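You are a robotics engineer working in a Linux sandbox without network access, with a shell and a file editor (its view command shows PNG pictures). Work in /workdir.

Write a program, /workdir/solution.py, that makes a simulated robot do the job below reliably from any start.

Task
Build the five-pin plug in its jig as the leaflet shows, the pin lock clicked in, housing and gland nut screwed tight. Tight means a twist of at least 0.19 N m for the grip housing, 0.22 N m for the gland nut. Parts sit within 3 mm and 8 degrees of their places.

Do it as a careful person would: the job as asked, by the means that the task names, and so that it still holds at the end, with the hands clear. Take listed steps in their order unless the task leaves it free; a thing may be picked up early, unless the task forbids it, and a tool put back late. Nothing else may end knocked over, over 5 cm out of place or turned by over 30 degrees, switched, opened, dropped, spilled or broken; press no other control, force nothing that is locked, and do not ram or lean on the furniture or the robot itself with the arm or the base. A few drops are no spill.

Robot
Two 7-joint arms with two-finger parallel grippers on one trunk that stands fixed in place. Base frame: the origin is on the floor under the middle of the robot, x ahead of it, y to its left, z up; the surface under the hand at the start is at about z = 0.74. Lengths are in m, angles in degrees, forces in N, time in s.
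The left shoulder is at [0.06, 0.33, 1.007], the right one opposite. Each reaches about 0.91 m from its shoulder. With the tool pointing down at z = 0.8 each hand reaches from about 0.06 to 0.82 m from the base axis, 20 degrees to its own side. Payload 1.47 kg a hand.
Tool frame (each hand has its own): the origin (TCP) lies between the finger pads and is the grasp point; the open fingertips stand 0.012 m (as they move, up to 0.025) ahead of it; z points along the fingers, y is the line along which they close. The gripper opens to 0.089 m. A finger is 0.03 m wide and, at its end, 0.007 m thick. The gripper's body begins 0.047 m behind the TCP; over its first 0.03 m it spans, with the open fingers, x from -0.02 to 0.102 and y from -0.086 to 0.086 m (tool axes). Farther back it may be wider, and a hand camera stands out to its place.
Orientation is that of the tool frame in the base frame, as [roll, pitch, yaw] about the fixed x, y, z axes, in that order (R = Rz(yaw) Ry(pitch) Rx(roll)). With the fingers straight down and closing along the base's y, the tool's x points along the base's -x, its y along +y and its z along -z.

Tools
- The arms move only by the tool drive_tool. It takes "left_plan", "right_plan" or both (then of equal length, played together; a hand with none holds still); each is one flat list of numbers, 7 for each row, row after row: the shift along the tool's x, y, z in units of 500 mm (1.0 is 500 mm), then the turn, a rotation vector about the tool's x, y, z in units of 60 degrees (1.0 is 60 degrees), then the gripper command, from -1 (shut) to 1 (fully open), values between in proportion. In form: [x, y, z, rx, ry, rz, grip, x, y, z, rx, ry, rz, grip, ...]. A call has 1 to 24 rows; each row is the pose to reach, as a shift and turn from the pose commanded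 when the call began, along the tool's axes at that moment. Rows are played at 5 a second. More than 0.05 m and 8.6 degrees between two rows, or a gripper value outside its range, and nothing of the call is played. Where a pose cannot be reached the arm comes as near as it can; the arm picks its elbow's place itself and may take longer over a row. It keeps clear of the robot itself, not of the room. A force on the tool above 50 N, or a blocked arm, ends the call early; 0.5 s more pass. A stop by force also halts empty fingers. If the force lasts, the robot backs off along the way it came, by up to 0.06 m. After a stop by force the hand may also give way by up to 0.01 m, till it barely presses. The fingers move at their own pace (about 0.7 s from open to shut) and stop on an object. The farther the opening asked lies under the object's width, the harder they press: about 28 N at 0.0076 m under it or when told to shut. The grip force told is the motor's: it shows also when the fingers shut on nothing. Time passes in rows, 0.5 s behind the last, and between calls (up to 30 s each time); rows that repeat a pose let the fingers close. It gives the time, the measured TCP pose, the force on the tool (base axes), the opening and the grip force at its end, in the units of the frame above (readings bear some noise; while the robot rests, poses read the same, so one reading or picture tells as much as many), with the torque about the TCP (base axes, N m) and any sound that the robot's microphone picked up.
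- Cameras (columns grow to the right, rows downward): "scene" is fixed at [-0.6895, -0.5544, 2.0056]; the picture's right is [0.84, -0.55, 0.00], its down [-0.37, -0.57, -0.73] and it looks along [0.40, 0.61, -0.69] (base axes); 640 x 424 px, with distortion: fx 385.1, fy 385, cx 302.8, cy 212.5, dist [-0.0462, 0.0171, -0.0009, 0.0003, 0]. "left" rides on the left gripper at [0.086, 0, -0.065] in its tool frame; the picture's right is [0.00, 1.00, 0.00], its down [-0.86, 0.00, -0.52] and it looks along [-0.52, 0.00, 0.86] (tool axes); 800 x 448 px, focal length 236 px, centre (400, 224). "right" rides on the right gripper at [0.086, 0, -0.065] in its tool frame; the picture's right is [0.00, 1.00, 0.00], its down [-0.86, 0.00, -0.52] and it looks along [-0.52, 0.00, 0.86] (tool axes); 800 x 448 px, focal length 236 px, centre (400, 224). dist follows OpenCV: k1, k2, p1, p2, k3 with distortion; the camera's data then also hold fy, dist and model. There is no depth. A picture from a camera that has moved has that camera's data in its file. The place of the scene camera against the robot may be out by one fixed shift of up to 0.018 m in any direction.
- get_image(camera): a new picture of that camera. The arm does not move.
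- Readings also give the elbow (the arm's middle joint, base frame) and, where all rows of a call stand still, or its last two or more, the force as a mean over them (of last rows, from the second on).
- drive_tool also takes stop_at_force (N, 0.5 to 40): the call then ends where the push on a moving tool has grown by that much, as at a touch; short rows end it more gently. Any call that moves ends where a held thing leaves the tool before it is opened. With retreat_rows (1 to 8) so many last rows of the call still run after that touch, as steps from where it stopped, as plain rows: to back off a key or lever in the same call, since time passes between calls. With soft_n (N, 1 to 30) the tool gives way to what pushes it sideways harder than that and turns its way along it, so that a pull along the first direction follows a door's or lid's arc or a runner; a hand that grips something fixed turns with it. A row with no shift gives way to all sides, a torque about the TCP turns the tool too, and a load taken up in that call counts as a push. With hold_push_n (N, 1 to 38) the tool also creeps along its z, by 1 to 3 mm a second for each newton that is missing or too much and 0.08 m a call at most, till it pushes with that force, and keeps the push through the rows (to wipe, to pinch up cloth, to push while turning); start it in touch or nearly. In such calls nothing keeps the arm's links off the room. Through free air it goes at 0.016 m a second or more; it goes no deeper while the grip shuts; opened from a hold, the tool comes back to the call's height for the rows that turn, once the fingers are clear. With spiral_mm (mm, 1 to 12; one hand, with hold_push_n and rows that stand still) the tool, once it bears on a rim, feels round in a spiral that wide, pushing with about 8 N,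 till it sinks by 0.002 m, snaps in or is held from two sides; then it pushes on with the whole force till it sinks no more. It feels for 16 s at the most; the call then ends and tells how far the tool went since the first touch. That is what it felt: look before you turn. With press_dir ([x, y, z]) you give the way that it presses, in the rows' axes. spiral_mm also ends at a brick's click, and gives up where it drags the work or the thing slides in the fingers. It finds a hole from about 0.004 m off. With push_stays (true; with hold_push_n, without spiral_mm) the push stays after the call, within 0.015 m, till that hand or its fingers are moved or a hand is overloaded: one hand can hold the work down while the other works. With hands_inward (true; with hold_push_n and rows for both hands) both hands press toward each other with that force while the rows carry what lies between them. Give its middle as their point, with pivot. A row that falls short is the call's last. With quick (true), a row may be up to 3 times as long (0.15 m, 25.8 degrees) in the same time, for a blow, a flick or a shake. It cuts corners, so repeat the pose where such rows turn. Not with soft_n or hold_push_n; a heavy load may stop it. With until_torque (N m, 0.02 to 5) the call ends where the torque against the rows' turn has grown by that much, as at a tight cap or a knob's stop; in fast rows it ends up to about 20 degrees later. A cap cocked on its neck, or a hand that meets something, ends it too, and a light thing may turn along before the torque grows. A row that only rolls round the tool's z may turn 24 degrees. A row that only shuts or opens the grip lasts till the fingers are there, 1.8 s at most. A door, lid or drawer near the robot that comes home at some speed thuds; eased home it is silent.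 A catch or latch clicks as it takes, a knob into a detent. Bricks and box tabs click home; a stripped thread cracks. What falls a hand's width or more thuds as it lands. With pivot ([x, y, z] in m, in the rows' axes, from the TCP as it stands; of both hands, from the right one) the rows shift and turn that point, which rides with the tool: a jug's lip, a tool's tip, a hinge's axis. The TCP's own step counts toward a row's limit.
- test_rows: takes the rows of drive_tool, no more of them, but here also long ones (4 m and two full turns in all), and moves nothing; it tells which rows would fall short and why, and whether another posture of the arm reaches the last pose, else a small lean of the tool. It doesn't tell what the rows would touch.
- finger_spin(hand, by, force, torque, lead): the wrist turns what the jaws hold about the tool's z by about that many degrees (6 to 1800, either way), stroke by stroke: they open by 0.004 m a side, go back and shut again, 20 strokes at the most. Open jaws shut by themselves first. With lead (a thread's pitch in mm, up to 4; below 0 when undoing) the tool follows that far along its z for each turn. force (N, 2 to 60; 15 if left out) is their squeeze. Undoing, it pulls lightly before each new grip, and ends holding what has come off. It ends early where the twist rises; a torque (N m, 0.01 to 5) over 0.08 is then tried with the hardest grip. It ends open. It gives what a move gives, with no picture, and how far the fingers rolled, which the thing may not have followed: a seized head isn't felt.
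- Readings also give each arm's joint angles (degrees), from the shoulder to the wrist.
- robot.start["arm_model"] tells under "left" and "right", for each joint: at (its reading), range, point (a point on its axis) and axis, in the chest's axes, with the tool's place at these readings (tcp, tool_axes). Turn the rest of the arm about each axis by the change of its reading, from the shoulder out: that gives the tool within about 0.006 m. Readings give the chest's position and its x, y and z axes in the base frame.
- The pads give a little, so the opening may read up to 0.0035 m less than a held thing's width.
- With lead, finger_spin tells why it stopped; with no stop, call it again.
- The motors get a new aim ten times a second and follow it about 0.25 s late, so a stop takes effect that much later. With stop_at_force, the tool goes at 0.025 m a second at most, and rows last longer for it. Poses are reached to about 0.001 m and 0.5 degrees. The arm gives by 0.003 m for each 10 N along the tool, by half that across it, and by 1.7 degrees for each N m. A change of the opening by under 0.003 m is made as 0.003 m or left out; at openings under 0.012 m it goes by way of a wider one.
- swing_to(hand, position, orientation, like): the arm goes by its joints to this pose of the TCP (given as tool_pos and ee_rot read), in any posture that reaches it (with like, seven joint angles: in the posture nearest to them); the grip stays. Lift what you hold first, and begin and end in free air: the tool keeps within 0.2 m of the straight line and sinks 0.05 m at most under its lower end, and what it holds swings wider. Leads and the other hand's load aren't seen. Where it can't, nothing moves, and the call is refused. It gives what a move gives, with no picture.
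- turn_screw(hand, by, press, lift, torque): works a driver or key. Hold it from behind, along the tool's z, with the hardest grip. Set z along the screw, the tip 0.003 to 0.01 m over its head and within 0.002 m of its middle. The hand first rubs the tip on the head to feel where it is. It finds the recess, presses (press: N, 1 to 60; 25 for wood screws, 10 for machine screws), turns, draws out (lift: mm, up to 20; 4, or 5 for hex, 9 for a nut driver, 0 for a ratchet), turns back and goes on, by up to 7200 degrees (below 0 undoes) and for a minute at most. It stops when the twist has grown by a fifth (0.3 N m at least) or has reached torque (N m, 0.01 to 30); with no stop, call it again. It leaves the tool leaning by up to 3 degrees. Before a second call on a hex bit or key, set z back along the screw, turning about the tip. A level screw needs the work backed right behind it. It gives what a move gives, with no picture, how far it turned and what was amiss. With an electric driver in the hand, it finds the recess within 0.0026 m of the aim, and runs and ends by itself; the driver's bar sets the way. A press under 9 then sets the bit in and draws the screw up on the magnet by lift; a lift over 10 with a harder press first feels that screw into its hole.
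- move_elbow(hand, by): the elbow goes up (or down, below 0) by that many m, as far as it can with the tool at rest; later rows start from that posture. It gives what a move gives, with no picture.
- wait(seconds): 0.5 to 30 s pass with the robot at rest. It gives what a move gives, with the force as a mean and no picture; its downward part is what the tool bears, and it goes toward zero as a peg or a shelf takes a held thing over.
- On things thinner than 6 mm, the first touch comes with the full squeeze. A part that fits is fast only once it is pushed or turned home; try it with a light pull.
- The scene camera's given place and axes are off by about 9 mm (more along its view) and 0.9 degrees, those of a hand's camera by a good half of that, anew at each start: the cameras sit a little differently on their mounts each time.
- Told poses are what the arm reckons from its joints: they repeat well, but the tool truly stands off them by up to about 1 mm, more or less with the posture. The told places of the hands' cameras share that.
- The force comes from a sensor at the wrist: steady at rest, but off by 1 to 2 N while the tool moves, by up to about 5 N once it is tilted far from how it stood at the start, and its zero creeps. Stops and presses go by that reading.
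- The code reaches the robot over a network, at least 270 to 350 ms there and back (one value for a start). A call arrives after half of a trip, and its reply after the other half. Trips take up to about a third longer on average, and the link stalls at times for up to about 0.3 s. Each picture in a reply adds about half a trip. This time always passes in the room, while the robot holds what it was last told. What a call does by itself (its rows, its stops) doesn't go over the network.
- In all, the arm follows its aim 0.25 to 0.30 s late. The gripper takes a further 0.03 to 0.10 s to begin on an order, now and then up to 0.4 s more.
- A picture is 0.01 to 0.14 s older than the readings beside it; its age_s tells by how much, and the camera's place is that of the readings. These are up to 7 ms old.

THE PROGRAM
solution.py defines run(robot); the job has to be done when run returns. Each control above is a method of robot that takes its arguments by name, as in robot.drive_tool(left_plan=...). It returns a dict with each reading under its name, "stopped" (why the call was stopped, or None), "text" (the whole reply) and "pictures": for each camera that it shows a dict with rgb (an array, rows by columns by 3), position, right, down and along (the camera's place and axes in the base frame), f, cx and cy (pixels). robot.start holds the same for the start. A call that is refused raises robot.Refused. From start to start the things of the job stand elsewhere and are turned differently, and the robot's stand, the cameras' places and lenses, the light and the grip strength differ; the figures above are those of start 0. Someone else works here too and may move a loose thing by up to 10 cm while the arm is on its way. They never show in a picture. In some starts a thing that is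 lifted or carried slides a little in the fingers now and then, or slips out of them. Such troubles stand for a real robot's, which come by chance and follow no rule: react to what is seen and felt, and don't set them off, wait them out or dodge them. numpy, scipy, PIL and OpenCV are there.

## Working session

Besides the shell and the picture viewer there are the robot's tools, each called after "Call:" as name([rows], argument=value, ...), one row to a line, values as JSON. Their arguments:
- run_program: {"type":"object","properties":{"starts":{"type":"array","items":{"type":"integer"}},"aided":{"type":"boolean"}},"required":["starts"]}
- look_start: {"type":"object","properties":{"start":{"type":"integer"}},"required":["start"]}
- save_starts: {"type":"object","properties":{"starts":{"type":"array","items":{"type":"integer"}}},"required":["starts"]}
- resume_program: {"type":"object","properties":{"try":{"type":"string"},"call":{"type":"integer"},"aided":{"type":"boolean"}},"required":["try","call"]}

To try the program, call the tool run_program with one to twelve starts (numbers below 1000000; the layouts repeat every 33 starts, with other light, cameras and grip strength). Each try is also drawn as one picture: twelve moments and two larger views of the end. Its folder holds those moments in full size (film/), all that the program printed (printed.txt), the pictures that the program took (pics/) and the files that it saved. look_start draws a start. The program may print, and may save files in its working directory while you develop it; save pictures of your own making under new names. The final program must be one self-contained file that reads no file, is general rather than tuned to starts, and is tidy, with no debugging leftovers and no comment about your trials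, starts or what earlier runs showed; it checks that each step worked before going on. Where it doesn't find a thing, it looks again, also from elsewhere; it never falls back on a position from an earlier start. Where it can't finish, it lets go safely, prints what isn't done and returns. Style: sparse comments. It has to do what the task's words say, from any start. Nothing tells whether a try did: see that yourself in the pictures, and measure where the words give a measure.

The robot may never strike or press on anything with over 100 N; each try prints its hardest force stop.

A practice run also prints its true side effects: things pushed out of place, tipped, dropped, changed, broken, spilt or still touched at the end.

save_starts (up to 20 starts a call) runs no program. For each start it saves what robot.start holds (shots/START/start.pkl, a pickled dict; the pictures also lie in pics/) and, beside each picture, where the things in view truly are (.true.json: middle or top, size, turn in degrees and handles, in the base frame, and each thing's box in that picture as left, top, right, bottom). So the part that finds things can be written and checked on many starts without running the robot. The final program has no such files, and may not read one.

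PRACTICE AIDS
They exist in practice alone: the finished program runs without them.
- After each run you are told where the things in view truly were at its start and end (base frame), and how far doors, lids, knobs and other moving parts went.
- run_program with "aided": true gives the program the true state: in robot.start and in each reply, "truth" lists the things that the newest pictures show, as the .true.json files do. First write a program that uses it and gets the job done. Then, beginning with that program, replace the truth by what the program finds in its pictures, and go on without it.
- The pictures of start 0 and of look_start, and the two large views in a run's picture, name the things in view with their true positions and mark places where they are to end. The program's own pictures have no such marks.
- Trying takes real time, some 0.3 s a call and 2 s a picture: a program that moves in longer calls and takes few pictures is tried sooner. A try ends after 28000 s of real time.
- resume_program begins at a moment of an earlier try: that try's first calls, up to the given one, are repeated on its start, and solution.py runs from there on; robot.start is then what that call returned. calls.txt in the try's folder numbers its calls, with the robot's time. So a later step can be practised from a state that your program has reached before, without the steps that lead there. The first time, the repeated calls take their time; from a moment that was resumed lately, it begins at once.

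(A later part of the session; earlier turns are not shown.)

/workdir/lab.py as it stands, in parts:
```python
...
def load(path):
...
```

```bash
cd /workdir && cat src/d_arm.py src/e_plan.py
```

```text
# ---------------------------------------------------------------- moving

class Link:
    """The robot and its latest readings."""

    def __init__(self, robot):
        self.robot, self.state, self.snapped = robot, robot.start, False

    def call(self, control, **arguments):
        try:
            reply = getattr(self.robot, control)(**arguments)
        except self.robot.Refused as refusal:
            raise Trouble(f'{control} was refused: {refusal}')
        if 'left_tool_pos' in reply:
            self.state = reply
        self.snapped |= 'snap' in (reply.get('heard') or '')
        return reply


class Arm:
    def __init__(self, link, side):
        self.link, self.side, self.sign = link, side, 1 if side == 'left' else -1
        start = link.robot.start
        self.shoulder = 1000 * (np.array(start['chest position']) + start['arm_model'][side]['point'][0])
        self.told_mount = frame(turn(y=-31.15) @ turn(z=90), (86, 0, -64.1))
        self.mount, self.offsets, self.gain = self.told_mount, [], np.ones(3, np.float32)
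        self.asked, self.load, self.parked = 88.7, None, False
        self.aim = self.pose

    def read(self, name):
        return np.array(self.link.state[f'{self.side}_{name}'], float)

    @property
    def opening(self):
        return 1000 * float(self.read('width'))

    @property
    def pose(self):
        axes = Rotation.from_euler('xyz', self.read('ee_rot'), degrees=True).as_matrix()
        return frame(axes, 1000 * self.read('tool_pos'))

    @property
    def way(self):
        pose = self.pose
        yaw, roll, pitch = Rotation.from_matrix(pose[:3, :3] @ tool_axes(0.0).T).as_euler('ZXY', degrees=True)
        way = ways_at(pose[:3, 3], yaw, -pitch, roll if abs(roll) > 2 else 0)
        way[3] += 360 * np.round((self.sign * self.read('joint angles')[6] - self.posture(way)[3]) / 360)
        return way

    @property
    def wound(self):
        """The arm picks its elbow's place itself, and can so drift toward the ends of its shoulder joints."""
        return abs(self.read('joint angles')[[0, 2]]).max() > 100

    def posture(self, ways):
        """With the elbow up: the shoulder-to-wrist distance and the angles of the three wrist joints."""
        axes = axes_of(ways)
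        x, z = axes[..., 0], axes[..., 2]
        flange = ways[..., :3] - 247 * z - self.shoulder
        forearm = unit(flange)
        for _ in range(5):
            out = unit(forearm - (forearm * z).sum(-1, keepdims=True) * z)
            wrist = flange - 76 * out
            stretch = np.linalg.norm(wrist, axis=-1)
            inner = np.arccos(np.clip((stretch ** 2 + 351.2 ** 2 - 297.7 ** 2) / (702.4 * stretch), -1, 1))
            rise = (np.arcsin(wrist[..., 2] / stretch) - inner - np.radians(12.75))[..., None]
            forearm = np.cos(rise) * heading(bearing(wrist)) + np.sin(rise) * UP
        twist = angle_between(unit(np.cross(forearm, z)), heading(bearing(wrist) + 90))
        bend = angle_between(forearm, z)
        roll = np.degrees(np.arctan2((np.cross(x, out) * z).sum(-1), (x * out).sum(-1)))
        plain = ways[..., 3] - bearing(wrist) + 180
        return stretch, twist, bend, plain + wrap(roll - plain)

    def unwound(self, ways):
        """The same poses, with the yaw at which the last joint is within half a turn."""
        return ways - ways_at((0, 0, 0), 360 * np.round(self.posture(ways)[3] / 360))

    def strain(self, ways):
        """Grows toward 1 as the arm nears one of its limits."""
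        stretch, twist, bend, roll = self.posture(ways)
        excess = [(stretch - 644) / 25, (260 - stretch) / 50, (twist - 115) / 40, (20 - bend) / 15, (bend - 140) / 30,
                  (abs(roll) - 167) / 20]
        return np.maximum(1 + np.max(excess, axis=0), 0)

    def reaches(self, ways):
        return self.strain(ways) < 1.14

    def body(self):
        points = hand_points(self.opening)
        return points if self.load is None else np.vstack([points, apply(self.load[1], self.load[0].shape.skin)])

    def reckon(self, slack):
        """Keeps the pose from which rows count (the last one asked for) in line with the readings."""
        pose = self.pose
        swing, shift = rotation_of(self.aim[:3, :3] @ pose[:3, :3].T), self.aim[:3, 3] - pose[:3, 3]
        if abs(shift).max() > 4 or abs(swing).max() > 2:
            slack = 0
        swing, shift = np.clip(swing, -slack / 2, slack / 2), np.clip(shift, -slack, slack)
        self.aim = frame(turn(*swing) @ pose[:3, :3], pose[:3, 3] + shift)

    def drive(self, poses, **options):
        """Plays rows; true if a touch ended them as asked."""
        rows = []
        for step in np.linalg.inv(self.aim) @ poses:
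            rows += [*step[:3, 3] / 500, *rotation_of(step[:3, :3]) / 60, self.asked / 44.35 - 1]
        options[self.side + '_plan'] = list(map(float, rows))
        reason = self.link.call('drive_tool', **options)['stopped'] or ''
        line, self.aim = unit(poses[-1][:3, 3] - self.aim[:3, 3]), poses[-1].copy()
        if reason:
            self.aim[:3, 3] += line * (line @ (self.pose[:3, 3] - self.aim[:3, 3]))
        self.reckon(4)
        if self.load is not None and ('left the tool' in reason or not self.holds()):
            part = self.load[0]
            self.release(self.opening + 10)
            raise Trouble(f'the {part.name} slipped out of the fingers')
        if reason and 'asked' not in reason and 'left the tool' not in reason:
            raise Trouble(f'the {self.side} hand was stopped: {reason}')
        return 'asked' in reason

    def stay(self, count, **options):
        return self.drive([self.aim] * count, **options)

    def holds(self):
        return self.opening > 5 and self.read('grip_force') > 1.5

    def grip(self, opening):
        self.asked = float(np.clip(opening, 0, 88.7))
        self.stay(2)

    def release(self, opening):
        self.load = None
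        self.grip(opening)

    def line(self, goal, step=35):
        ways = between(self.way, goal, step, 7.5)
        for part in np.array_split(ways, (len(ways) - 1) // 20 + 1):
            self.drive([tool_frame(way) for way in part])
            self.reckon(0.7)
            if self.miss(part[-1]) > 30:
                raise Trouble(f'the {self.side} arm does not reach its goal')
            if np.linalg.norm(self.read('force')) > 18:
                raise Trouble(f'the {self.side} hand met something')

    def miss(self, goal):
        error = self.way - goal
        return max(abs(error[:3]).max(), 1.5 * abs(wrap(error[3:])).max())

    def go(self, goal, within=2.0, step=35):
        """A straight move, corrected till the tool is there."""
        for attempt in range(4):
            if self.miss(goal) < within and (attempt or within > 1):
                return
            self.line(goal, step)
        if self.miss(goal) > within + 1.5:
            raise Trouble(f'the {self.side} arm does not reach its goal')

    def rise(self, height):
        """Up by that much, or as far as the arm reaches."""
        ways = between(self.way, raised(self.way, height), 5, 5)
        count = np.argmin(np.r_[self.reaches(ways), False])
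        if count:
            self.go(ways[count - 1], 4.0, 15)

    def withdraw(self, distance):
        way = self.way
        self.line(way - distance * ways_at(axes_of(way)[:, 2]), 15)

    def spin(self, angle, lead, torque):
        """Screws what stands between the jaws; true if it took the torque."""
        reason = self.link.call('finger_spin', hand=self.side, by=angle, lead=lead, torque=torque)['stopped'] or ''
        self.asked = self.opening
        self.reckon(0)
        return 'torque asked for' in reason

    def feel(self, goal, force, step=3.0):
        """A slow straight move that ends at a touch; true if there was one."""
        start = self.way
        ways = between(np.where(abs(goal - start) < 1, goal, start), goal, step, 3)
        return any(self.drive([tool_frame(way) for way in part], stop_at_force=force)
                   for part in np.array_split(ways, (len(ways) - 1) // 22 + 1))

    def wiggle(self, way):
        """Presses down lightly while circling and twisting a little over a way."""
        way = np.r_[way[:2], self.way[2], way[3:]]
        rows = [way + ways_at(min(i / 2, 1.5) * heading(40 * i), 2.5 * np.sin(1.1 * i)) for i in range(20)] + [way]
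        self.drive([tool_frame(row) for row in rows], hold_push_n=5, press_dir=(-self.aim[2, :3]).tolist())
        self.reckon(0)

    def waypoints(self, start, goal, many):
        """Poses above and behind the two ends; if many, also beside them."""
        nodes, top = [start, goal], max(start[2], goal[2])
        for end in (start, goal):
            heights = [top + lift for lift in (-40, 0, 30, 65, 110, 170)]
            heights += [end[2] + lift for lift in (15, 40, 80)] if many else []
            inward = bearing(self.shoulder - end[:3])
            moves = [(0, 0), (70, 0), (170, 0)]
            moves += itertools.product((60, 140), (-90, -50, 50, 90)) if many else []
            for z, (back, swing) in itertools.product(heights, moves):
                place = np.r_[end[:2], z] + back * heading(inward + swing)
                nodes.append(ways_at(place, *end[3:]))
                if abs(end[4:]).max() > 12:
                    nodes.append(ways_at(place, end[3]))
        return np.array(nodes)

    def route(self, goal, bench, many=False):
        """The shortest clear path to the goal by way of some waypoints."""
        start, body = self.way, self.body()
        nodes = self.waypoints(start, goal, many)
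        gaps, heights = bench.clearance(nodes, body)
        margin, headroom = min(12, gaps[:2].min() - 1), min(20, heights[:2].min() - 1)
        strains = self.strain(nodes)
        usable = np.flatnonzero((gaps > margin) & (heights > headroom) & (strains <= 1))
        lengths = np.linalg.norm((nodes[:, None] - nodes) * [1, 1, 1, 0.6, 0.6, 0.6], axis=-1)

        def clear(a, b):
            ways = between(nodes[a], nodes[b], 10, 5)
            if self.strain(ways).max() > max(1.1, strains[a] + 0.05):
                return False
            gap, height = bench.clearance(ways, body)
            away = np.minimum(*(np.hypot(*(ways - end)[:, :2].T) for end in (start, goal)))
            wanted = np.minimum(margin + away / 3, 12), np.minimum(headroom + away, 20 if self.load else 80)
            return (gap > wanted[0]).all() and (height > wanted[1]).all()

        queue, done = [(0.0, 0.0, [0])], set()
        while queue:
            _, cost, path = heapq.heappop(queue)
            here = path[-1]
            if here in done or (len(path) > 1 and not clear(*path[-2:])):
                continue
            if here == 1:
                return nodes[path[1:]]
            done.add(here)
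            for other in set(usable) - done:
                total = cost + lengths[here, other] + 25
                heapq.heappush(queue, (total + lengths[other, 1], total, path + [other]))
        if not many:
            return self.route(goal, bench, True)
        raise Trouble(f'no clear path for the {self.side} hand')

    def travel(self, goal, bench, within=2.0):
        self.parked = False
        for way in self.route(goal, bench):
            self.go(way, 5.0)
        self.go(goal, within)

    def park(self, bench=None):
        """Out to the side, with the elbow up and the wrist unwound."""
        if self.parked:
            return
        way = self.unwound(ways_at((360, 580 * self.sign, 1050), 180 + 40 * self.sign))
        if bench is not None:
            self.travel(way, bench, 5.0)
        if bench is None or abs(self.read('joint angles')[[2, 4]]).max() > 25:
            self.link.call('swing_to', hand=self.side, position=list(way[:3] / 1000),
                           orientation=[180, 0, 40 * self.sign], like=[-40, 0, 0, 110, 0, 70, 0])
            self.reckon(0)
        self.parked = True

    def look(self):
        """A picture; the camera's told place gives the tool's pose more finely than the readings do."""
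        picture = self.link.call('get_image', camera=self.side)['pictures'][self.side]
        axes = Rotation.from_matrix(np.array([picture['right'], picture['down'], picture['along']]).T).as_matrix()
        tool = frame(axes, 1000 * np.array(picture['position'])) @ np.linalg.inv(self.told_mount)
        self.offsets.append(self.pose[:3, 3] - tool[:3, 3])
        tool[:3, 3] += np.median(self.offsets[:12], axis=0)
        return View(self, picture, tool, self.opening)


# ---------------------------------------------------------------- choosing poses

YAWS = np.arange(0, 360, 10.0)
HOVER = 45.0


class Grasp(NamedTuple):
    """A way at which an arm takes a part; taken is the point of the part's axis between the pads."""
    arm: Arm
    way: np.ndarray
    width: float
    opening: float
    taken: np.ndarray
    cost: float


class Goal:
    """Where a part's foot is to go; key: where its x (if lying, its axis) has to point; lift: the room needed above."""

    def __init__(self, foot, key=None, tilt=0.0, lift=25.0, pitch_limit=72.0):
        self.foot, self.key, self.tilt, self.lift, self.pitch_limit = foot, key, tilt, lift, pitch_limit

    def ways(self, held, yaws=YAWS):
        """The ways that bring a part, held like this, to the goal."""
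        upright, ways = np.degrees(np.arctan2(-held[0, 2], -held[2, 2])), []
        for pitch in {wrap(upright - self.tilt), wrap(upright + self.tilt)}:
            if self.key is not None:
                yaws = [self.key - bearing(tool_axes(0, pitch) @ held[:3, 2 if self.tilt else 0])]
            ways.append(ways_at(self.foot - tool_axes(yaws, pitch) @ held[:3, 3], yaws, pitch))
        return np.vstack(ways)

    def way_near(self, held, near):
        way = min(self.ways(held, [near[3]]), key=lambda way: abs(wrap(way[4] - near[4])))
        way[3] = near[3] + wrap(way[3] - near[3])
        return way


def rate(arm, ways, body, bench, lifts, skip=None, least=2.5):
    """A cost for coming down to each way from above; infinite where reach or room is wanting."""
    strain = np.max([arm.strain(raised(ways, lift)) for lift in lifts], axis=0)
    cost = np.where(strain <= 1, 8 * strain ** 2 + 0.01 * abs(arm.posture(ways)[3]), np.inf)
    gap = np.full(len(ways), 20.0)
    for lift in lifts:
        alive = np.flatnonzero(np.isfinite(cost) & (gap > least))
        gap[alive] = np.minimum(gap[alive], bench.clearance(raised(ways[alive], lift), body, skip)[0])
    lowest = (axes_of(ways)[:, 2] @ body.T - 10 * (body[:, 2] < -42)).min(1) + ways[:, 2] - TABLE
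    return np.where((gap > least) & (lowest > 0), cost + 0.08 * (20 - gap) ** 2, np.inf)


def grasp_ways(shape, pose, zone, low, tight):
    """The ways at which the pads take enough of a zone without reaching below low, their costs and its width."""
    axis, lying = pose[:3, 2], 8 < tilt_of(pose) < 170
    heights = np.linspace(max(zone[0], low + 1), zone[1], 30)
    width, length = 2 * shape.radius_at(heights).max(), np.ptp(heights)
    choices = YAWS, np.arange(-45, 46, 5), [0], [0]
    if lying:
        choices = (bearing(axis) + np.array([0, 180]), np.arange(-70, 71, 5), (0, 8, -8, 16, -16, 25, -25),
                   (0, 7, 14, -12))
    yaws, pitches, rolls, slides = combinations(*choices)
    axes, up, tip = tool_axes(yaws, pitches, rolls), -tool_axes(yaws, 0, rolls)[..., 2], fingertip(width)
    places = apply(pose, np.outer(heights.mean() + slides, UP)) - axes[..., 2] * (tip - min(length / 2, 13))
    corners = axes @ combinations((-15, 15), (-width / 2 - 14, width / 2 + 14), [tip])
    places += np.maximum(low - (places - pose[:3, 3]) @ axis - (axis @ corners).min(1), 0)[:, None] * axis
    places += up / up[:, 2:] * np.maximum(TABLE + 2 - places[:, 2] - corners[:, 2].min(1), 0)[:, None]
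    core = (apply(pose, np.outer(heights, UP)) - places[:, None]) @ axes
    taken = ((abs(core[..., 0]) < 15) & (core[..., 2] < tip)).mean(1) * length
    usable = taken > 4
    for lift in (0, 10, 20, 32):
        gap = 2 if tight else 4 if lift else 2.5
        x, y, z = np.moveaxis((apply(pose, shape.skin) - (places + lift * up)[:, None]) @ axes, -1, 0)
        usable &= ~(((abs(x) < 17) & (z < tip + 1) & (abs(y) > width / 2 + gap)) | ((abs(x) < 24) & (z < -38))).any(1)
    if shape is SHELL and tilt_of(pose) < 20:
        usable &= abs(axes[..., 1] @ pose[:3, 0]) < 0.75
    cost = np.maximum(10 - taken, 0) + 0.1 * abs(pitches) + 1.0 * abs(rolls) + 0.8 * abs(slides)
    cost += 0 if lying else 0.5 * np.maximum(abs(pitches) - 30, 0)
    order = [i for i in np.argsort(cost) if usable[i]]
    return ways_at(places, yaws, pitches, rolls)[order], cost[order], width


def choose_grasp(arms, bench, part, pose, goal, final=False):
    """The best grasp with which some hand can take a part and bring it to the goal (final: in the plug), or None."""
    shape, best, limit = part.shape, None, np.inf
    low = shape.low if final else -99 if goal.tilt else 2
    for tight, zone in itertools.product((False, True), [shape.zone] + ([] if final else shape.other_zones)):
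        if tight and best:
            break
        all_ways, fitness, width = grasp_ways(shape, pose, zone, low, tight)
        opening, least = (width + 5, 1.0) if tight else (width + (10 if width < 20 else 14), 2.5)
        fitness, body, known = fitness + 15 * (zone != shape.zone) + 30 * tight, hand_points(opening), {}
        for start, arm in itertools.product(range(0, len(fitness), 120), arms):
            if fitness[start] >= limit:
                break
            ways = arm.unwound(all_ways[start:start + 120])
            costs = fitness[start:start + 120] + rate(arm, ways, body, bench, (0, 20, HOVER), part, least)
            costs += sum(20 * (abs(wrap(ways - way)).max(1) < 12) for way in bench.unreached)
            for cost, way in sorted(zip(costs, ways), key=first):
                if cost >= limit:
                    break
                held = np.linalg.inv(tool_frame(way)) @ pose
                kind = arm, *np.round(held[[0, 2], 2], 1), *way[3 if goal.key is not None else 4:]
                if kind not in known:
                    there, more = choose_place(arm, bench, part, held, width, goal)
                    known[kind] = more + (1.0 if final else 0.1) * abs(there[4])
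                if cost + known[kind] < limit:
                    limit = cost + known[kind]
                    best = Grasp(arm, way, width, opening, UP * np.mean(zone), limit)
    return best


def choose_place(arm, bench, part, held, width, goal):
    ways = arm.unwound(goal.ways(held))
    costs, alive = np.full(len(ways), np.inf), abs(ways[:, 4]) <= goal.pitch_limit
    costs[alive] = rate(arm, ways[alive], hand_points(width + 12), bench, (0, goal.lift), part, least=0.5)
    costs += 0.01 * abs(ways[:, 3] - arm.way[3]) if arm.load else 0
    return ways[costs.argmin()], costs.min()


def viewpoint(arm, bench, point, yaws, skip=None, pitch=0.0, distance=90.0):
    """A way from which the camera has a clear, close view of a point, as near as can be to one of the yaws."""
    all_yaws, pitches = combinations(YAWS, (-20, -10, 0, 10, 20, 30))
    aim = np.array([8, 0, distance])
    ways = arm.unwound(ways_at(point - tool_axes(all_yaws, pitches) @ aim, all_yaws, pitches))
    sight = np.linspace(arm.mount[:3, 3], aim, 12)[:-2]
    costs = rate(arm, ways, np.vstack([hand_points(arm.opening), sight]), bench, (0,), skip, least=8)
    costs += 0.3 * abs(wrap(all_yaws[:, None] - yaws)).min(1) + 0.3 * abs(pitches - pitch)
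    costs += 0.02 * abs(ways[:, 3] - arm.way[3]) + 0.02 * abs(ways[:, 3] - np.mean(yaws))
    if not np.isfinite(costs.min()):
        raise Trouble(f'the {arm.side} hand has no place to look from')
    return ways[costs.argmin()]


def choose_push(arms, bench, part):
    """A hand and two ways between which its shut fingers sweep a part toward the open, or None."""
    skin, shifts = apply(bench.things[part], part.shape.skin), np.arange(0, 210, 12.0)
    best, body, middle = (np.inf, None), hand_points(0), skin.mean(0)
    yaws, pitches, sides, backs = combinations((0, 90, 180, 270), (0, 8, -8, 20, -20), (0, 9, -9, 15, -15), (21, 36))
    for angle in bearing(bench.rack[:3, 0]) + np.arange(0, 360, 15.0):
        ahead = heading(angle)
        room = np.array([bench.gaps(skin + shift * ahead, part) for shift in shifts]).clip(max=30)
        passable = np.minimum.accumulate(room.min(1)) > min(room[0].min(), 0) - 3
        gain, length = max(zip(passable * (shifts > 40) * (room.mean(1) - room[0].mean() - 0.04 * shifts), shifts))
        if gain <= 0:
            continue
        rear = ((skin - middle) @ ahead).min()
        places = middle + np.outer(rear - backs, ahead) + np.outer(sides, heading(angle + 90))
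        axes = tool_axes(angle + yaws, pitches)
        places[:, 2] = TABLE + 2 + 15 * abs(axes[:, 2, 0])
        stroke, shares = ways_at(np.outer(backs + length - 13, ahead)), np.linspace(0, 1, int(length / 20) + 2)[1:]
        for arm in arms:
            starts = arm.unwound(ways_at(places - fingertip(0) * axes[..., 2], angle + yaws, pitches))
            costs = 0.2 * (abs(pitches) + abs(sides) + backs) - 4 * gain
            costs += rate(arm, starts, body, bench, (0, 20, HOVER), least=1.5)
            for share in shares:
                alive = np.isfinite(costs)
                costs[alive] += rate(arm, (starts + share * stroke)[alive], body, bench, (0,), part, 1.5) / len(shares)
            i = costs.argmin()
            best = min(best, (costs[i], (arm, starts[i], starts[i] + stroke[i])), key=first)
    return best[1]


def search_pattern(step):
    """Rounds of offsets along the tool's level x and y and about z, the likeliest first."""
    near = [(0, 0, 0), (1, 0, 0), (-1, 0, 0), (0, 1, 0), (0, -1, 0)]
    far = [(0, 0, 0)] + [(*(0.6 + 0.45 * i ** 0.5) * heading(137.5 * i)[:2], (2, -2, 0)[i % 3]) for i in range(14)]
    return [np.array(offsets) * [step, step, 1] for offsets in (near, far[:8], far[:1] + far[8:])]
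```

```bash
cd /workdir && sed -n 290,326p src/f_job.py; cat runs/062_start254/printed.txt; ls runs/062_start254 runs/062_start254/pics | tail -30; tail -75 runs/062_start254/calls.txt | cut -c1-200
```

```text
            toward = bearing(self.nearest(spot).shoulder - spot) + swing
            if tilt % 180 or not swing:
                pose, rest = (part.shape.resting(spot, angle, toward) for angle in (tilt, part.shape.sunk(tilt)))
                yield Goal(pose[:3, 3] + spare * UP, toward if tilt % 180 else None, tilt), rest

    def direct_grasp(self, part, pose, arms):
        if tilt_of(pose) < 20 or part.is_pin:
            goal = part.goal(self.base_of(arms[0], part), part.lowest)
            return choose_grasp(arms, self.bench, part, pose, goal, final=True)

    def plan(self, part, arms, aside):
        """A grasp and where to put the part down (None if it goes straight into the plug), or None."""
        pose = self.bench.things[part]
        direct = None if aside else self.direct_grasp(part, pose, arms)
        if direct and (direct.cost < 45 or part in self.set_down or part.is_pin):
            return direct, None
        tilts = sorted(part.shape.rests + (() if part.is_pin else part.shape.leans))
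        tilts = [tilt for tilt in tilts if tilt == 0 or (tilt < 180 and tilt_of(pose) > 20)]
        best = np.inf, direct and (direct, None)
        for goal, rest in self.resting_goals(part, pose[:3, 3], tilts, 11 * part.is_pin):
            grasp = choose_grasp(arms, self.bench, part, pose, goal)
            if grasp:
                after = 0 if aside or goal.tilt < 45 else self.cost_of_raising(part, rest)
                best = min(best, (after, (grasp, goal)), key=first)
                if after < 25:
                    break
        return best[1]

    def cost_of_raising(self, part, pose):
        if part.is_pin:
            return 0 if self.direct_grasp(part, pose, self.arms) else np.inf
        grasp = choose_grasp(self.arms, self.bench, part, pose, Goal(np.r_[apply(pose, part.shape.middle)[:2], TABLE]))
        return grasp.cost if grasp else np.inf

    def pick(self, part, grasp, aside):
        """Takes a part; gives the arm and where to put it down, or None if the part is not where it was."""
        shape, things, racked = part.shape, self.bench.things, self.racked(part)
While putting in the clamp ring: the left hand was stopped: stopped in row 10 (left hand): the force on the tool passed its limit at 64 N (the readings are from after the stop); the commanded pose is now the measured one
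While putting in the clamp ring: the left hand was stopped: stopped in row 5 (left hand): the force on the tool passed its limit at 59 N (the readings are from after the stop); the commanded pose is now the measured one
While putting in the clamp ring: the left hand was stopped: stopped in row 4 (left hand): the force on the tool passed its limit at 64 N (the readings are from after the stop); the commanded pose is now the measured one
While putting in the clamp ring: the left hand was stopped: stopped in row 3 (left hand): the force on the tool passed its limit at 50 N (the readings are from after the stop); the commanded pose is now the measured one
While putting in the clamp ring: the left hand was stopped: stopped in row 4 (left hand): the force on the tool passed its limit at 57 N (the readings are from after the stop); the commanded pose is now the measured one
While putting in the clamp ring: the left hand was stopped: stopped in row 4 (left hand): the force on the tool passed its limit at 58 N (the readings are from after the stop); the commanded pose is now the measured one
While putting in the clamp ring: the left hand was stopped: stopped in row 4 (left hand): the force on the tool passed its limit at 58 N (the readings are from after the stop); the commanded pose is now the measured one
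While putting in the clamp ring: the left hand was stopped: stopped in row 4 (left hand): the force on the tool passed its limit at 57 N (the readings are from after the stop); the commanded pose is now the measured one
Not done: putting in the clamp ring, putting in the gland nut, tightening the gland nut
364_right.json
364_right.png
368_left.json
368_left.png
371_left.json
371_left.png
379_left.json
379_left.png
389_right.json
389_right.png
391_right.json
391_right.png
394_right.json
394_right.png
398_right.json
398_right.png
405_right.json
405_right.png
414_right.json
414_right.png
416_right.json
416_right.png
419_right.json
419_right.png
424_left.json
424_left.png
427_left.json
427_left.png
431_left.json
431_left.png
329 770.3 s drive_tool
330 770.6 s get_image
331 772.1 s drive_tool
332 773.1 s drive_tool
333 775.6 s drive_tool
334 777.2 s drive_tool
335 778.7 s drive_tool
336 783.4 s drive_tool
337 785.1 s swing_to
338 787.1 s drive_tool
339 791.9 s drive_tool
340 792.1 s get_image
341 797.0 s drive_tool
342 797.3 s get_image
343 799.9 s drive_tool
344 803.6 s drive_tool
345 803.9 s get_image
346 807.3 s drive_tool
347 810.1 s drive_tool
348 810.4 s get_image
349 811.7 s drive_tool
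350 814.3 s drive_tool
351 816.0 s drive_tool
352 817.8 s drive_tool
353 821.1 s drive_tool
354 822.3 s drive_tool
355 822.6 s get_image
356 824.1 s drive_tool
357 825.2 s drive_tool
358 826.8 s drive_tool
359 828.9 s drive_tool
360 830.8 s drive_tool
361 832.2 s drive_tool
362 833.6 s drive_tool
363 836.5 s drive_tool
364 836.8 s get_image
365 841.9 s drive_tool
366 842.2 s get_image
367 843.7 s drive_tool
368 846.6 s drive_tool
369 846.9 s get_image
370 854.5 s drive_tool
371 856.0 s drive_tool
372 860.5 s drive_tool
373 860.8 s get_image
374 870.2 s drive_tool
375 871.7 s drive_tool
376 872.0 s get_image
377 880.1 s drive_tool
378 883.0 s drive_tool
379 885.8 s drive_tool
380 886.1 s get_image
381 887.3 s drive_tool
382 890.2 s drive_tool
383 891.6 s drive_tool
384 893.1 s drive_tool
385 894.4 s drive_tool
386 897.0 s drive_tool
387 898.5 s drive_tool
388 900.2 s drive_tool
389 901.7 s drive_tool
390 903.3 s drive_tool
391 904.8 s drive_tool
392 906.2 s drive_tool
393 907.6 s drive_tool
394 909.2 s drive_tool
395 910.7 s drive_tool
396 912.3 s drive_tool
397 913.8 s drive_tool
398 915.4 s drive_tool
399 916.9 s drive_tool
400 918.5 s drive_tool
401 920.0 s drive_tool
402 921.4 s drive_tool
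403 926.9 s drive_tool
```

```bash
cd /workdir && cat t55.py; python3 t55.py 062_start254 400 470 "(630,0,920)" 50
```

```text
from lab import *
from PIL import Image
run=sys.argv[1]; lo,hi=int(sys.argv[2]),int(sys.argv[3]); c=np.array(eval(sys.argv[4]),float); r=int(sys.argv[5]); ims=[]
for f in sorted(glob.glob(f'runs/{run}/pics/*t.json')):
    k=int(f.split('/')[-1].split('_')[0])
    if not lo<=k<=hi: continue
    p=json.load(open(f)); C=Rotation.from_matrix(np.array([p['right'],p['down'],p['along']]).T).as_matrix(); tool=frame(C,np.array(p['position'])*1e3)@np.linalg.inv(Arm_told)
    print(k,f.split('_')[-1][0],np.round(way_of(tool),1))
    if np.linalg.norm(tool[:3,3]-c)>130: continue
    p['rgb']=np.array(Image.open(f[:-4]+'png').convert('RGB')); v=View(types.SimpleNamespace(mount=Arm_told,gain=np.ones(3,np.float32)),p,tool,60); v.rgb=p['rgb']
    im=crop(v,c,r=r,size=300).copy(); cv2.putText(im,str(k),(3,15),0,0.5,(255,0,0),1); ims.append(im)
sheet(ims[:15],5)
405 r [ 630.8   -0.2  955.4 -150.1   -0.2   -0. ]
414 r [624.7   4.9 990.4 139.8  -0.3  -0.1]
416 r [631.8  -7.9 990.3 -80.    0.1   0.3]
419 r [ 623.2   -4.6  990.  -150.2   -0.2    0. ]
424 l [ 622.7   24.  1018.9  110.1  -10.     0. ]
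427 l [ 627.3    6.2 1019.   109.9   -0.2   -0.1]
431 l [617.1 -11.7 971.4  39.3  65.2  -0.1]
```

View /workdir/v/m.png

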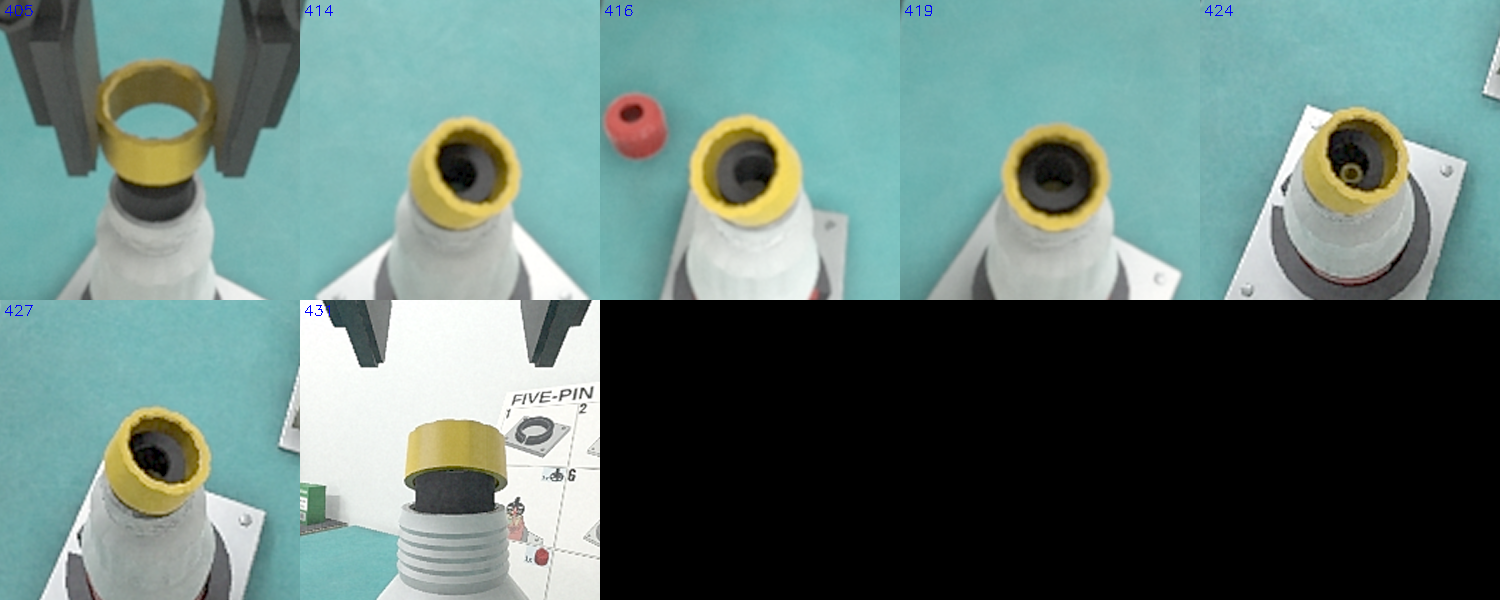

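```bash
cd /workdir && cat runs/062_start248/printed.txt; ls runs/062_start248/ ; ls runs/062_start248/pics | grep json | tr '\n' ' '; cat src/b_shapes.py
```

```text
While putting in the clamp ring: the clamp ring does not go in
While putting in the clamp ring: the clamp ring does not go in
While putting in the clamp ring: the clamp ring does not go in
While putting in the clamp ring: the clamp ring does not go in
While putting in the clamp ring: the clamp ring does not go in
While putting in the clamp ring: the clamp ring does not go in
While putting in the clamp ring: the clamp ring does not go in
While putting in the clamp ring: the clamp ring does not go in
Not done: putting in the clamp ring, putting in the gland nut, tightening the gland nut
calls.txt
film
film.png
pics
printed.txt
solution.py
000_left.json 000_right.json 000_scene.json 006_left.json 009_left.json 011_left.json 014_left.json 020_right.json 023_right.json 025_right.json 028_right.json 033_right.json 036_right.json 038_right.json 041_right.json 044_right.json 046_right.json 054_left.json 056_left.json 059_left.json 061_left.json 064_left.json 066_left.json 070_left.json 073_left.json 076_left.json 080_left.json 088_left.json 098_left.json 101_left.json 1023_left.json 1030_left.json 1033_left.json 1041_left.json 104_left.json 1060_left.json 1089_left.json 108_left.json 1119_left.json 1126_left.json 1130_left.json 1137_left.json 1159_left.json 117_left.json 1185_left.json 1213_left.json 129_left.json 131_left.json 135_left.json 138_left.json 146_left.json 156_left.json 158_left.json 162_left.json 165_left.json 173_left.json 185_left.json 187_left.json 191_left.json 194_left.json 203_left.json 213_left.json 215_left.json 218_left.json 221_left.json 228_left.json 238_left.json 240_left.json 245_left.json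 248_left.json 256_left.json 265_left.json 268_left.json 281_right.json 284_right.json 292_right.json 304_left.json 307_left.json 315_left.json 331_left.json 333_left.json 347_left.json 349_left.json 353_left.json 356_left.json 363_left.json 372_left.json 374_left.json 379_right.json 382_right.json 385_right.json 388_right.json 392_right.json 400_right.json 416_left.json 418_left.json 421_left.json 424_left.json 430_left.json 451_left.json 484_left.json 525_left.json 532_left.json 535_left.json 543_left.json 561_left.json 598_left.json 632_left.json 639_left.json 642_left.json 651_left.json 669_left.json 694_left.json 727_left.json 734_left.json 738_left.json 746_left.json 763_left.json 787_left.json 813_left.json 820_left.json 823_left.json 832_left.json 852_left.json 882_left.json 921_left.json 928_left.json 931_left.json 940_left.json 960_left.json 993_left.json 

# ---------------------------------------------------------------- the things

class Shape:
    """A turned body: (radius, height) outlines, further visible circles and lines, and how it is gripped.

    rests: tilts at which it can lie; leans: tilts from which it sinks to the nearest of these; zones: heights
    between which the pads can take it, the first for putting it in; low: how near its foot the fingers may come then.
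    """

    def __init__(self, name, colour, outer, inner=(), holes=(), lines=(), rests=(0,), leans=(), zones=((0, 0),), low=0):
        self.name, self.colour, self.rests, self.leans, self.low = name, colour, rests, leans, low
        self.zone, *self.other_zones = zones
        self.outer, self.inner = np.array(outer, float), np.array(inner, float).reshape(-1, 2)
        self.holes, self.lines = holes, lines
        self.radius, self.height = self.outer.max(0)
        self.middle = UP * self.height / 2
        self.rings = np.array([circle(r, z) for r, z in self.outer])
        heights = np.r_[self.outer[:, 1], np.arange(5, self.height, 9)]
        self.skin = np.vstack([circle(self.radius_at(z), z, 14) for z in heights])

    def radius_at(self, z):
        return np.interp(z, self.outer[:, 1] + 1e-3 * np.arange(len(self.outer)), self.outer[:, 0])

    def distance(self, points):
        r, z = np.hypot(points[..., 0], points[..., 1]), points[..., 2]
        best = np.full(r.shape, np.inf)
        for (r0, z0), (r1, z1) in zip(self.outer, self.outer[1:]):
            if z1 > z0:
                out, over = r - np.interp(z, [z0, z1], [r0, r1]), np.maximum(z0 - z, z - z1)
                gap = np.hypot(np.maximum(out, 0), np.maximum(over, 0)) + np.minimum(np.maximum(out, over), 0)
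                best = np.minimum(best, gap)
        return best

    def contains(self, points):
        r, z = np.hypot(points[..., 0], points[..., 1]), points[..., 2]
        bore = np.interp(z, self.inner[:, 1], self.inner[:, 0], 0, 0) if len(self.inner) else 0
        return (z > 0.05) & (z < self.height - 0.05) & (r < self.radius_at(z) - 0.1) & (r > bore + 0.1)

    def resting(self, middle, tilt=0.0, toward=0.0):
        axes = turn(z=toward) @ turn(y=tilt)
        origin = np.r_[middle[:2], 0] - axes @ self.middle
        origin[2] = TABLE - (self.outer[:, 1] * axes[2, 2] - self.outer[:, 0] * abs(np.sin(np.radians(tilt)))).min()
        return frame(axes, origin)

    def sunk(self, tilt):
        return min(self.rests, key=lambda rest: abs(rest - tilt))

    def edges(self, eye, keyed):
        """Points and directions of the edges that show from eye."""
        rims = [(r, z, np.zeros(3)) for r, z in np.vstack([self.outer, self.inner])] + list(self.holes if keyed else ())
        points, along = [], []
        for r, z, centre in rims:
            ring = circle(1, 0, int(np.clip(2.5 * r, 14, 60)))
            points.append(centre + r * ring + z * UP)
            along.append(np.cross(UP, ring))
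        lines = list(self.lines if keyed else ())
        for (r0, z0), (r1, z1) in zip(self.outer, self.outer[1:]):
            if z1 - z0 > 4:
                cosine = (r0 + (r1 - r0) * (eye[2] - z0) / (z1 - z0)) / max(np.hypot(*eye[:2]), 1e-6)
                for sign in (-1, 1) if abs(cosine) < 1 else ():
                    out = heading(bearing(eye) + sign * np.degrees(np.arccos(cosine)))
                    lines.append((r0 * out + z0 * UP, r1 * out + z1 * UP))
        for a, b in lines:
            run = np.linspace(a, b, int(np.linalg.norm(np.subtract(a, b)) / 3) + 3)[1:-1]
            points.append(run)
            along.append(np.tile(unit(np.subtract(b, a)), (len(run), 1)))
        points, along = np.vstack(points), np.vstack(along)
        rays = points[:, None] + unit(eye - points)[:, None] * np.geomspace(1.2, 110, 45)[:, None]
        shown = ~self.contains(rays).any(1)
        return points[shown], along[shown]


def rectangle(x, y, z):
    corners = [np.array(c, float) for c in ((x, y, z), (-x, y, z), (-x, -y, z), (x, -y, z))]
    return list(zip(corners, corners[1:] + corners[:1]))


PIN_CIRCLE = 15 * heading(72.0 * np.arange(5))
JIG = Shape('jig', 'dark', [(45.5, 12), (45.5, 34)], [(32.3, 12), (32.3, 32.5), (33.8, 34)],
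            lines=rectangle(55, 65, 12))
SHELL = Shape('front shell', 'red', [(31.5, 0), (31.5, 50), (26.3, 50), (26.3, 68)], [(24, 58), (24, 68)],
              holes=[(4.7, 58, c) for c in PIN_CIRCLE[1:]] + [(5.3, 58, PIN_CIRCLE[0]), (8, 58, PIN_CIRCLE[0])],
              rests=(0, 90, 180), zones=((32, 49.5), (2, 20), (51, 68)), low=31)
EARTH = Shape('earth pin', 'brass', [(3.5, 0), (3.5, 55), (7.5, 55), (7.5, 57.5), (6, 57.5), (6, 79)],
              [(4, 62), (4, 79)], rests=(86,), leans=(60,), zones=((64, 79), (25, 50), (2, 25)), low=48)
PIN = Shape('brass pin', 'brass', [(2.5, 0), (2.5, 50), (6.25, 50), (6.25, 52.5), (5, 52.5), (5, 74)],
            [(2.7, 60), (2.7, 74)], rests=(86,), leans=(60,), zones=((59, 74), (25, 45), (2, 25)), low=44)
LOCK = Shape('pin lock', 'dark', [(23.8, 0), (23.8, 5), (6, 5), (6, 39)],
             holes=[(5.2, 5, c) for c in PIN_CIRCLE[1:]] + [(6.4, 5, PIN_CIRCLE[0]), (8.6, 5, PIN_CIRCLE[0])],
             rests=(0, 117.6), leans=(40,), zones=((14, 39), (0, 5)), low=23)
HOUSING = Shape('grip housing', 'white', [(30.6, 0), (30.6, 30), (25.1, 42), (22.7, 78), (16.4, 85.4), (16.4, 105)],
                [(27.7, 0), (27.7, 20), (12.7, 85), (12.7, 105)],
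                rests=(99.4, 0, 180), zones=((52, 78), (4, 29), (87, 105)), low=30)
SEAL = Shape('cord seal', 'dark', [(12, 0), (12, 20.5)], [(6.3, 0), (6.3, 20.5)],
             rests=(0, 90), zones=((3, 20.5),), low=10.5)
RING = Shape('clamp ring', 'brass', [(15.6, 0), (15.6, 14)], [(13.5, 0), (12.3, 1.4), (12.3, 14)],
             rests=(0, 90), leans=(104,), zones=((3, 14),), low=2)
NUT = Shape('gland nut', 'red', [(21, 0), (21, 26.5), (17, 32)], [(17, 0), (17, 26), (9.25, 28), (9.25, 32)],
            rests=(0, 90, 180), zones=((4, 26),), low=3)


class Bench:
    """What the hands have to keep clear of.

    things: the pose of each part that is known and not in a hand; unreached: grasps that a hand did not get to.
    """

    def __init__(self, jig, rack, leaflet):
        self.jig, self.rack, self.leaflet = jig, rack, leaflet
        self.things, self.unreached = {}, []

    def gaps(self, points, skip=None):
        """The distance of each point from all but the table; exact only when near."""
        sheet = unapply(self.leaflet, points)
        face = sheet @ unit(np.array([-265.0, 0, 140]))
        gaps = np.maximum(box_distance(sheet, (0, -212, -50), (195, 212, 267)), face)
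        blocks = [(self.jig, 90, lambda p: np.minimum(JIG.distance(p), box_distance(p, (-55, -65, 0), (55, 65, 12)))),
                  (self.rack, 105, lambda p: np.minimum(box_distance(p, (-14, -78, 0), (14, 78, 36)),
                                                        box_distance(p, (-20, -98, 0), (20, 98, 8))))]
        blocks += [(pose, np.hypot(part.shape.radius, part.shape.height), part.shape.distance)
                   for part, pose in self.things.items() if part is not skip]
        for pose, size, distance in blocks:
            near = ((points - pose[:3, 3]) ** 2).sum(-1) < (size + 30) ** 2
            gaps[near] = np.minimum(gaps[near], distance(unapply(pose, points[near])))
        return gaps

    def clearance(self, ways, body, skip=None):
        """For each way, how far the body's points keep from the things and from the table."""
        points = body @ axes_of(ways).transpose(0, 2, 1) + ways[:, None, :3]
        return self.gaps(points, skip).min(1), points[..., 2].min(1) - TABLE
```

```bash
cd /workdir && python3 - <<'E'
import json,glob
import numpy as np
for k in (392,400,416,418,430):
    f=glob.glob(f'runs/062_start248/pics/{k}_*t.json')[0]
    p=json.load(open(f)); print(k,p['position'])
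E
python3 t55.py 062_start248 379 540 "(630,0,920)" 50 | head -30
```

```text
392 [0.657, -0.2104, 0.8753]
400 [0.7153, 0.0626, 1.0205]
416 [0.6168, -0.0268, 1.054]
418 [0.6913, 0.1005, 1.0546]
430 [0.7105, 0.05, 1.0289]
379 r [ 588.8 -298.4  848.4  109.9    0.2   -0. ]
382 r [ 593.6 -305.6  811.3  179.9   -0.1   -0.1]
385 r [ 585.9 -304.4  848.4  170.1   -0.     0. ]
388 r [ 567.3 -217.5  847.7  120.1   -0.1   -0. ]
392 r [ 572.2 -225.3  811.3 -170.1    0.1    0.1]
400 r [ 630.5   47.9  956.5 -170.3    0.1    0.1]
416 l [631.6  58.  990.   80.1   0.1  -0. ]
418 l [ 625.2   45.2  990.7 -139.9    0.2   -0.2]
421 l [ 629.9   42.2 1018.7 -100.     0.    -0. ]
424 l [ 633.2   50.2  983.5 -175.9    5.2   -0.1]
430 l [ 629.8   49.8  958.2 -179.8   -4.5   -0.2]
451 l [ 630.3   51.1  957.9 -179.8   -4.8   -0. ]
484 l [ 628.1   48.7  957.2 -179.8   -8.3    0. ]
525 l [ 478.2   77.9  807.9 -130.1   -9.1   -0.1]
532 l [ 472.8   76.   849.  -149.9    0.1    0.1]
535 l [480.2  80.8 812.  140.1   0.3  -0.1]
```

```bash
cd /workdir && python3 t55.py 062_start248 360 540 "(630,50,920)" 50 | head -8
```

```text
363 l [631.6  49.7 955.6 140.3  -0.    0.1]
372 l [631.9  57.6 987.   80.1  -0.2   0.1]
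374 l [ 625.    45.3  987.5 -139.8   -0.1    0.2]
379 r [ 588.8 -298.4  848.4  109.9    0.2   -0. ]
382 r [ 593.6 -305.6  811.3  179.9   -0.1   -0.1]
385 r [ 585.9 -304.4  848.4  170.1   -0.     0. ]
388 r [ 567.3 -217.5  847.7  120.1   -0.1   -0. ]
392 r [ 572.2 -225.3  811.3 -170.1    0.1    0.1]
```

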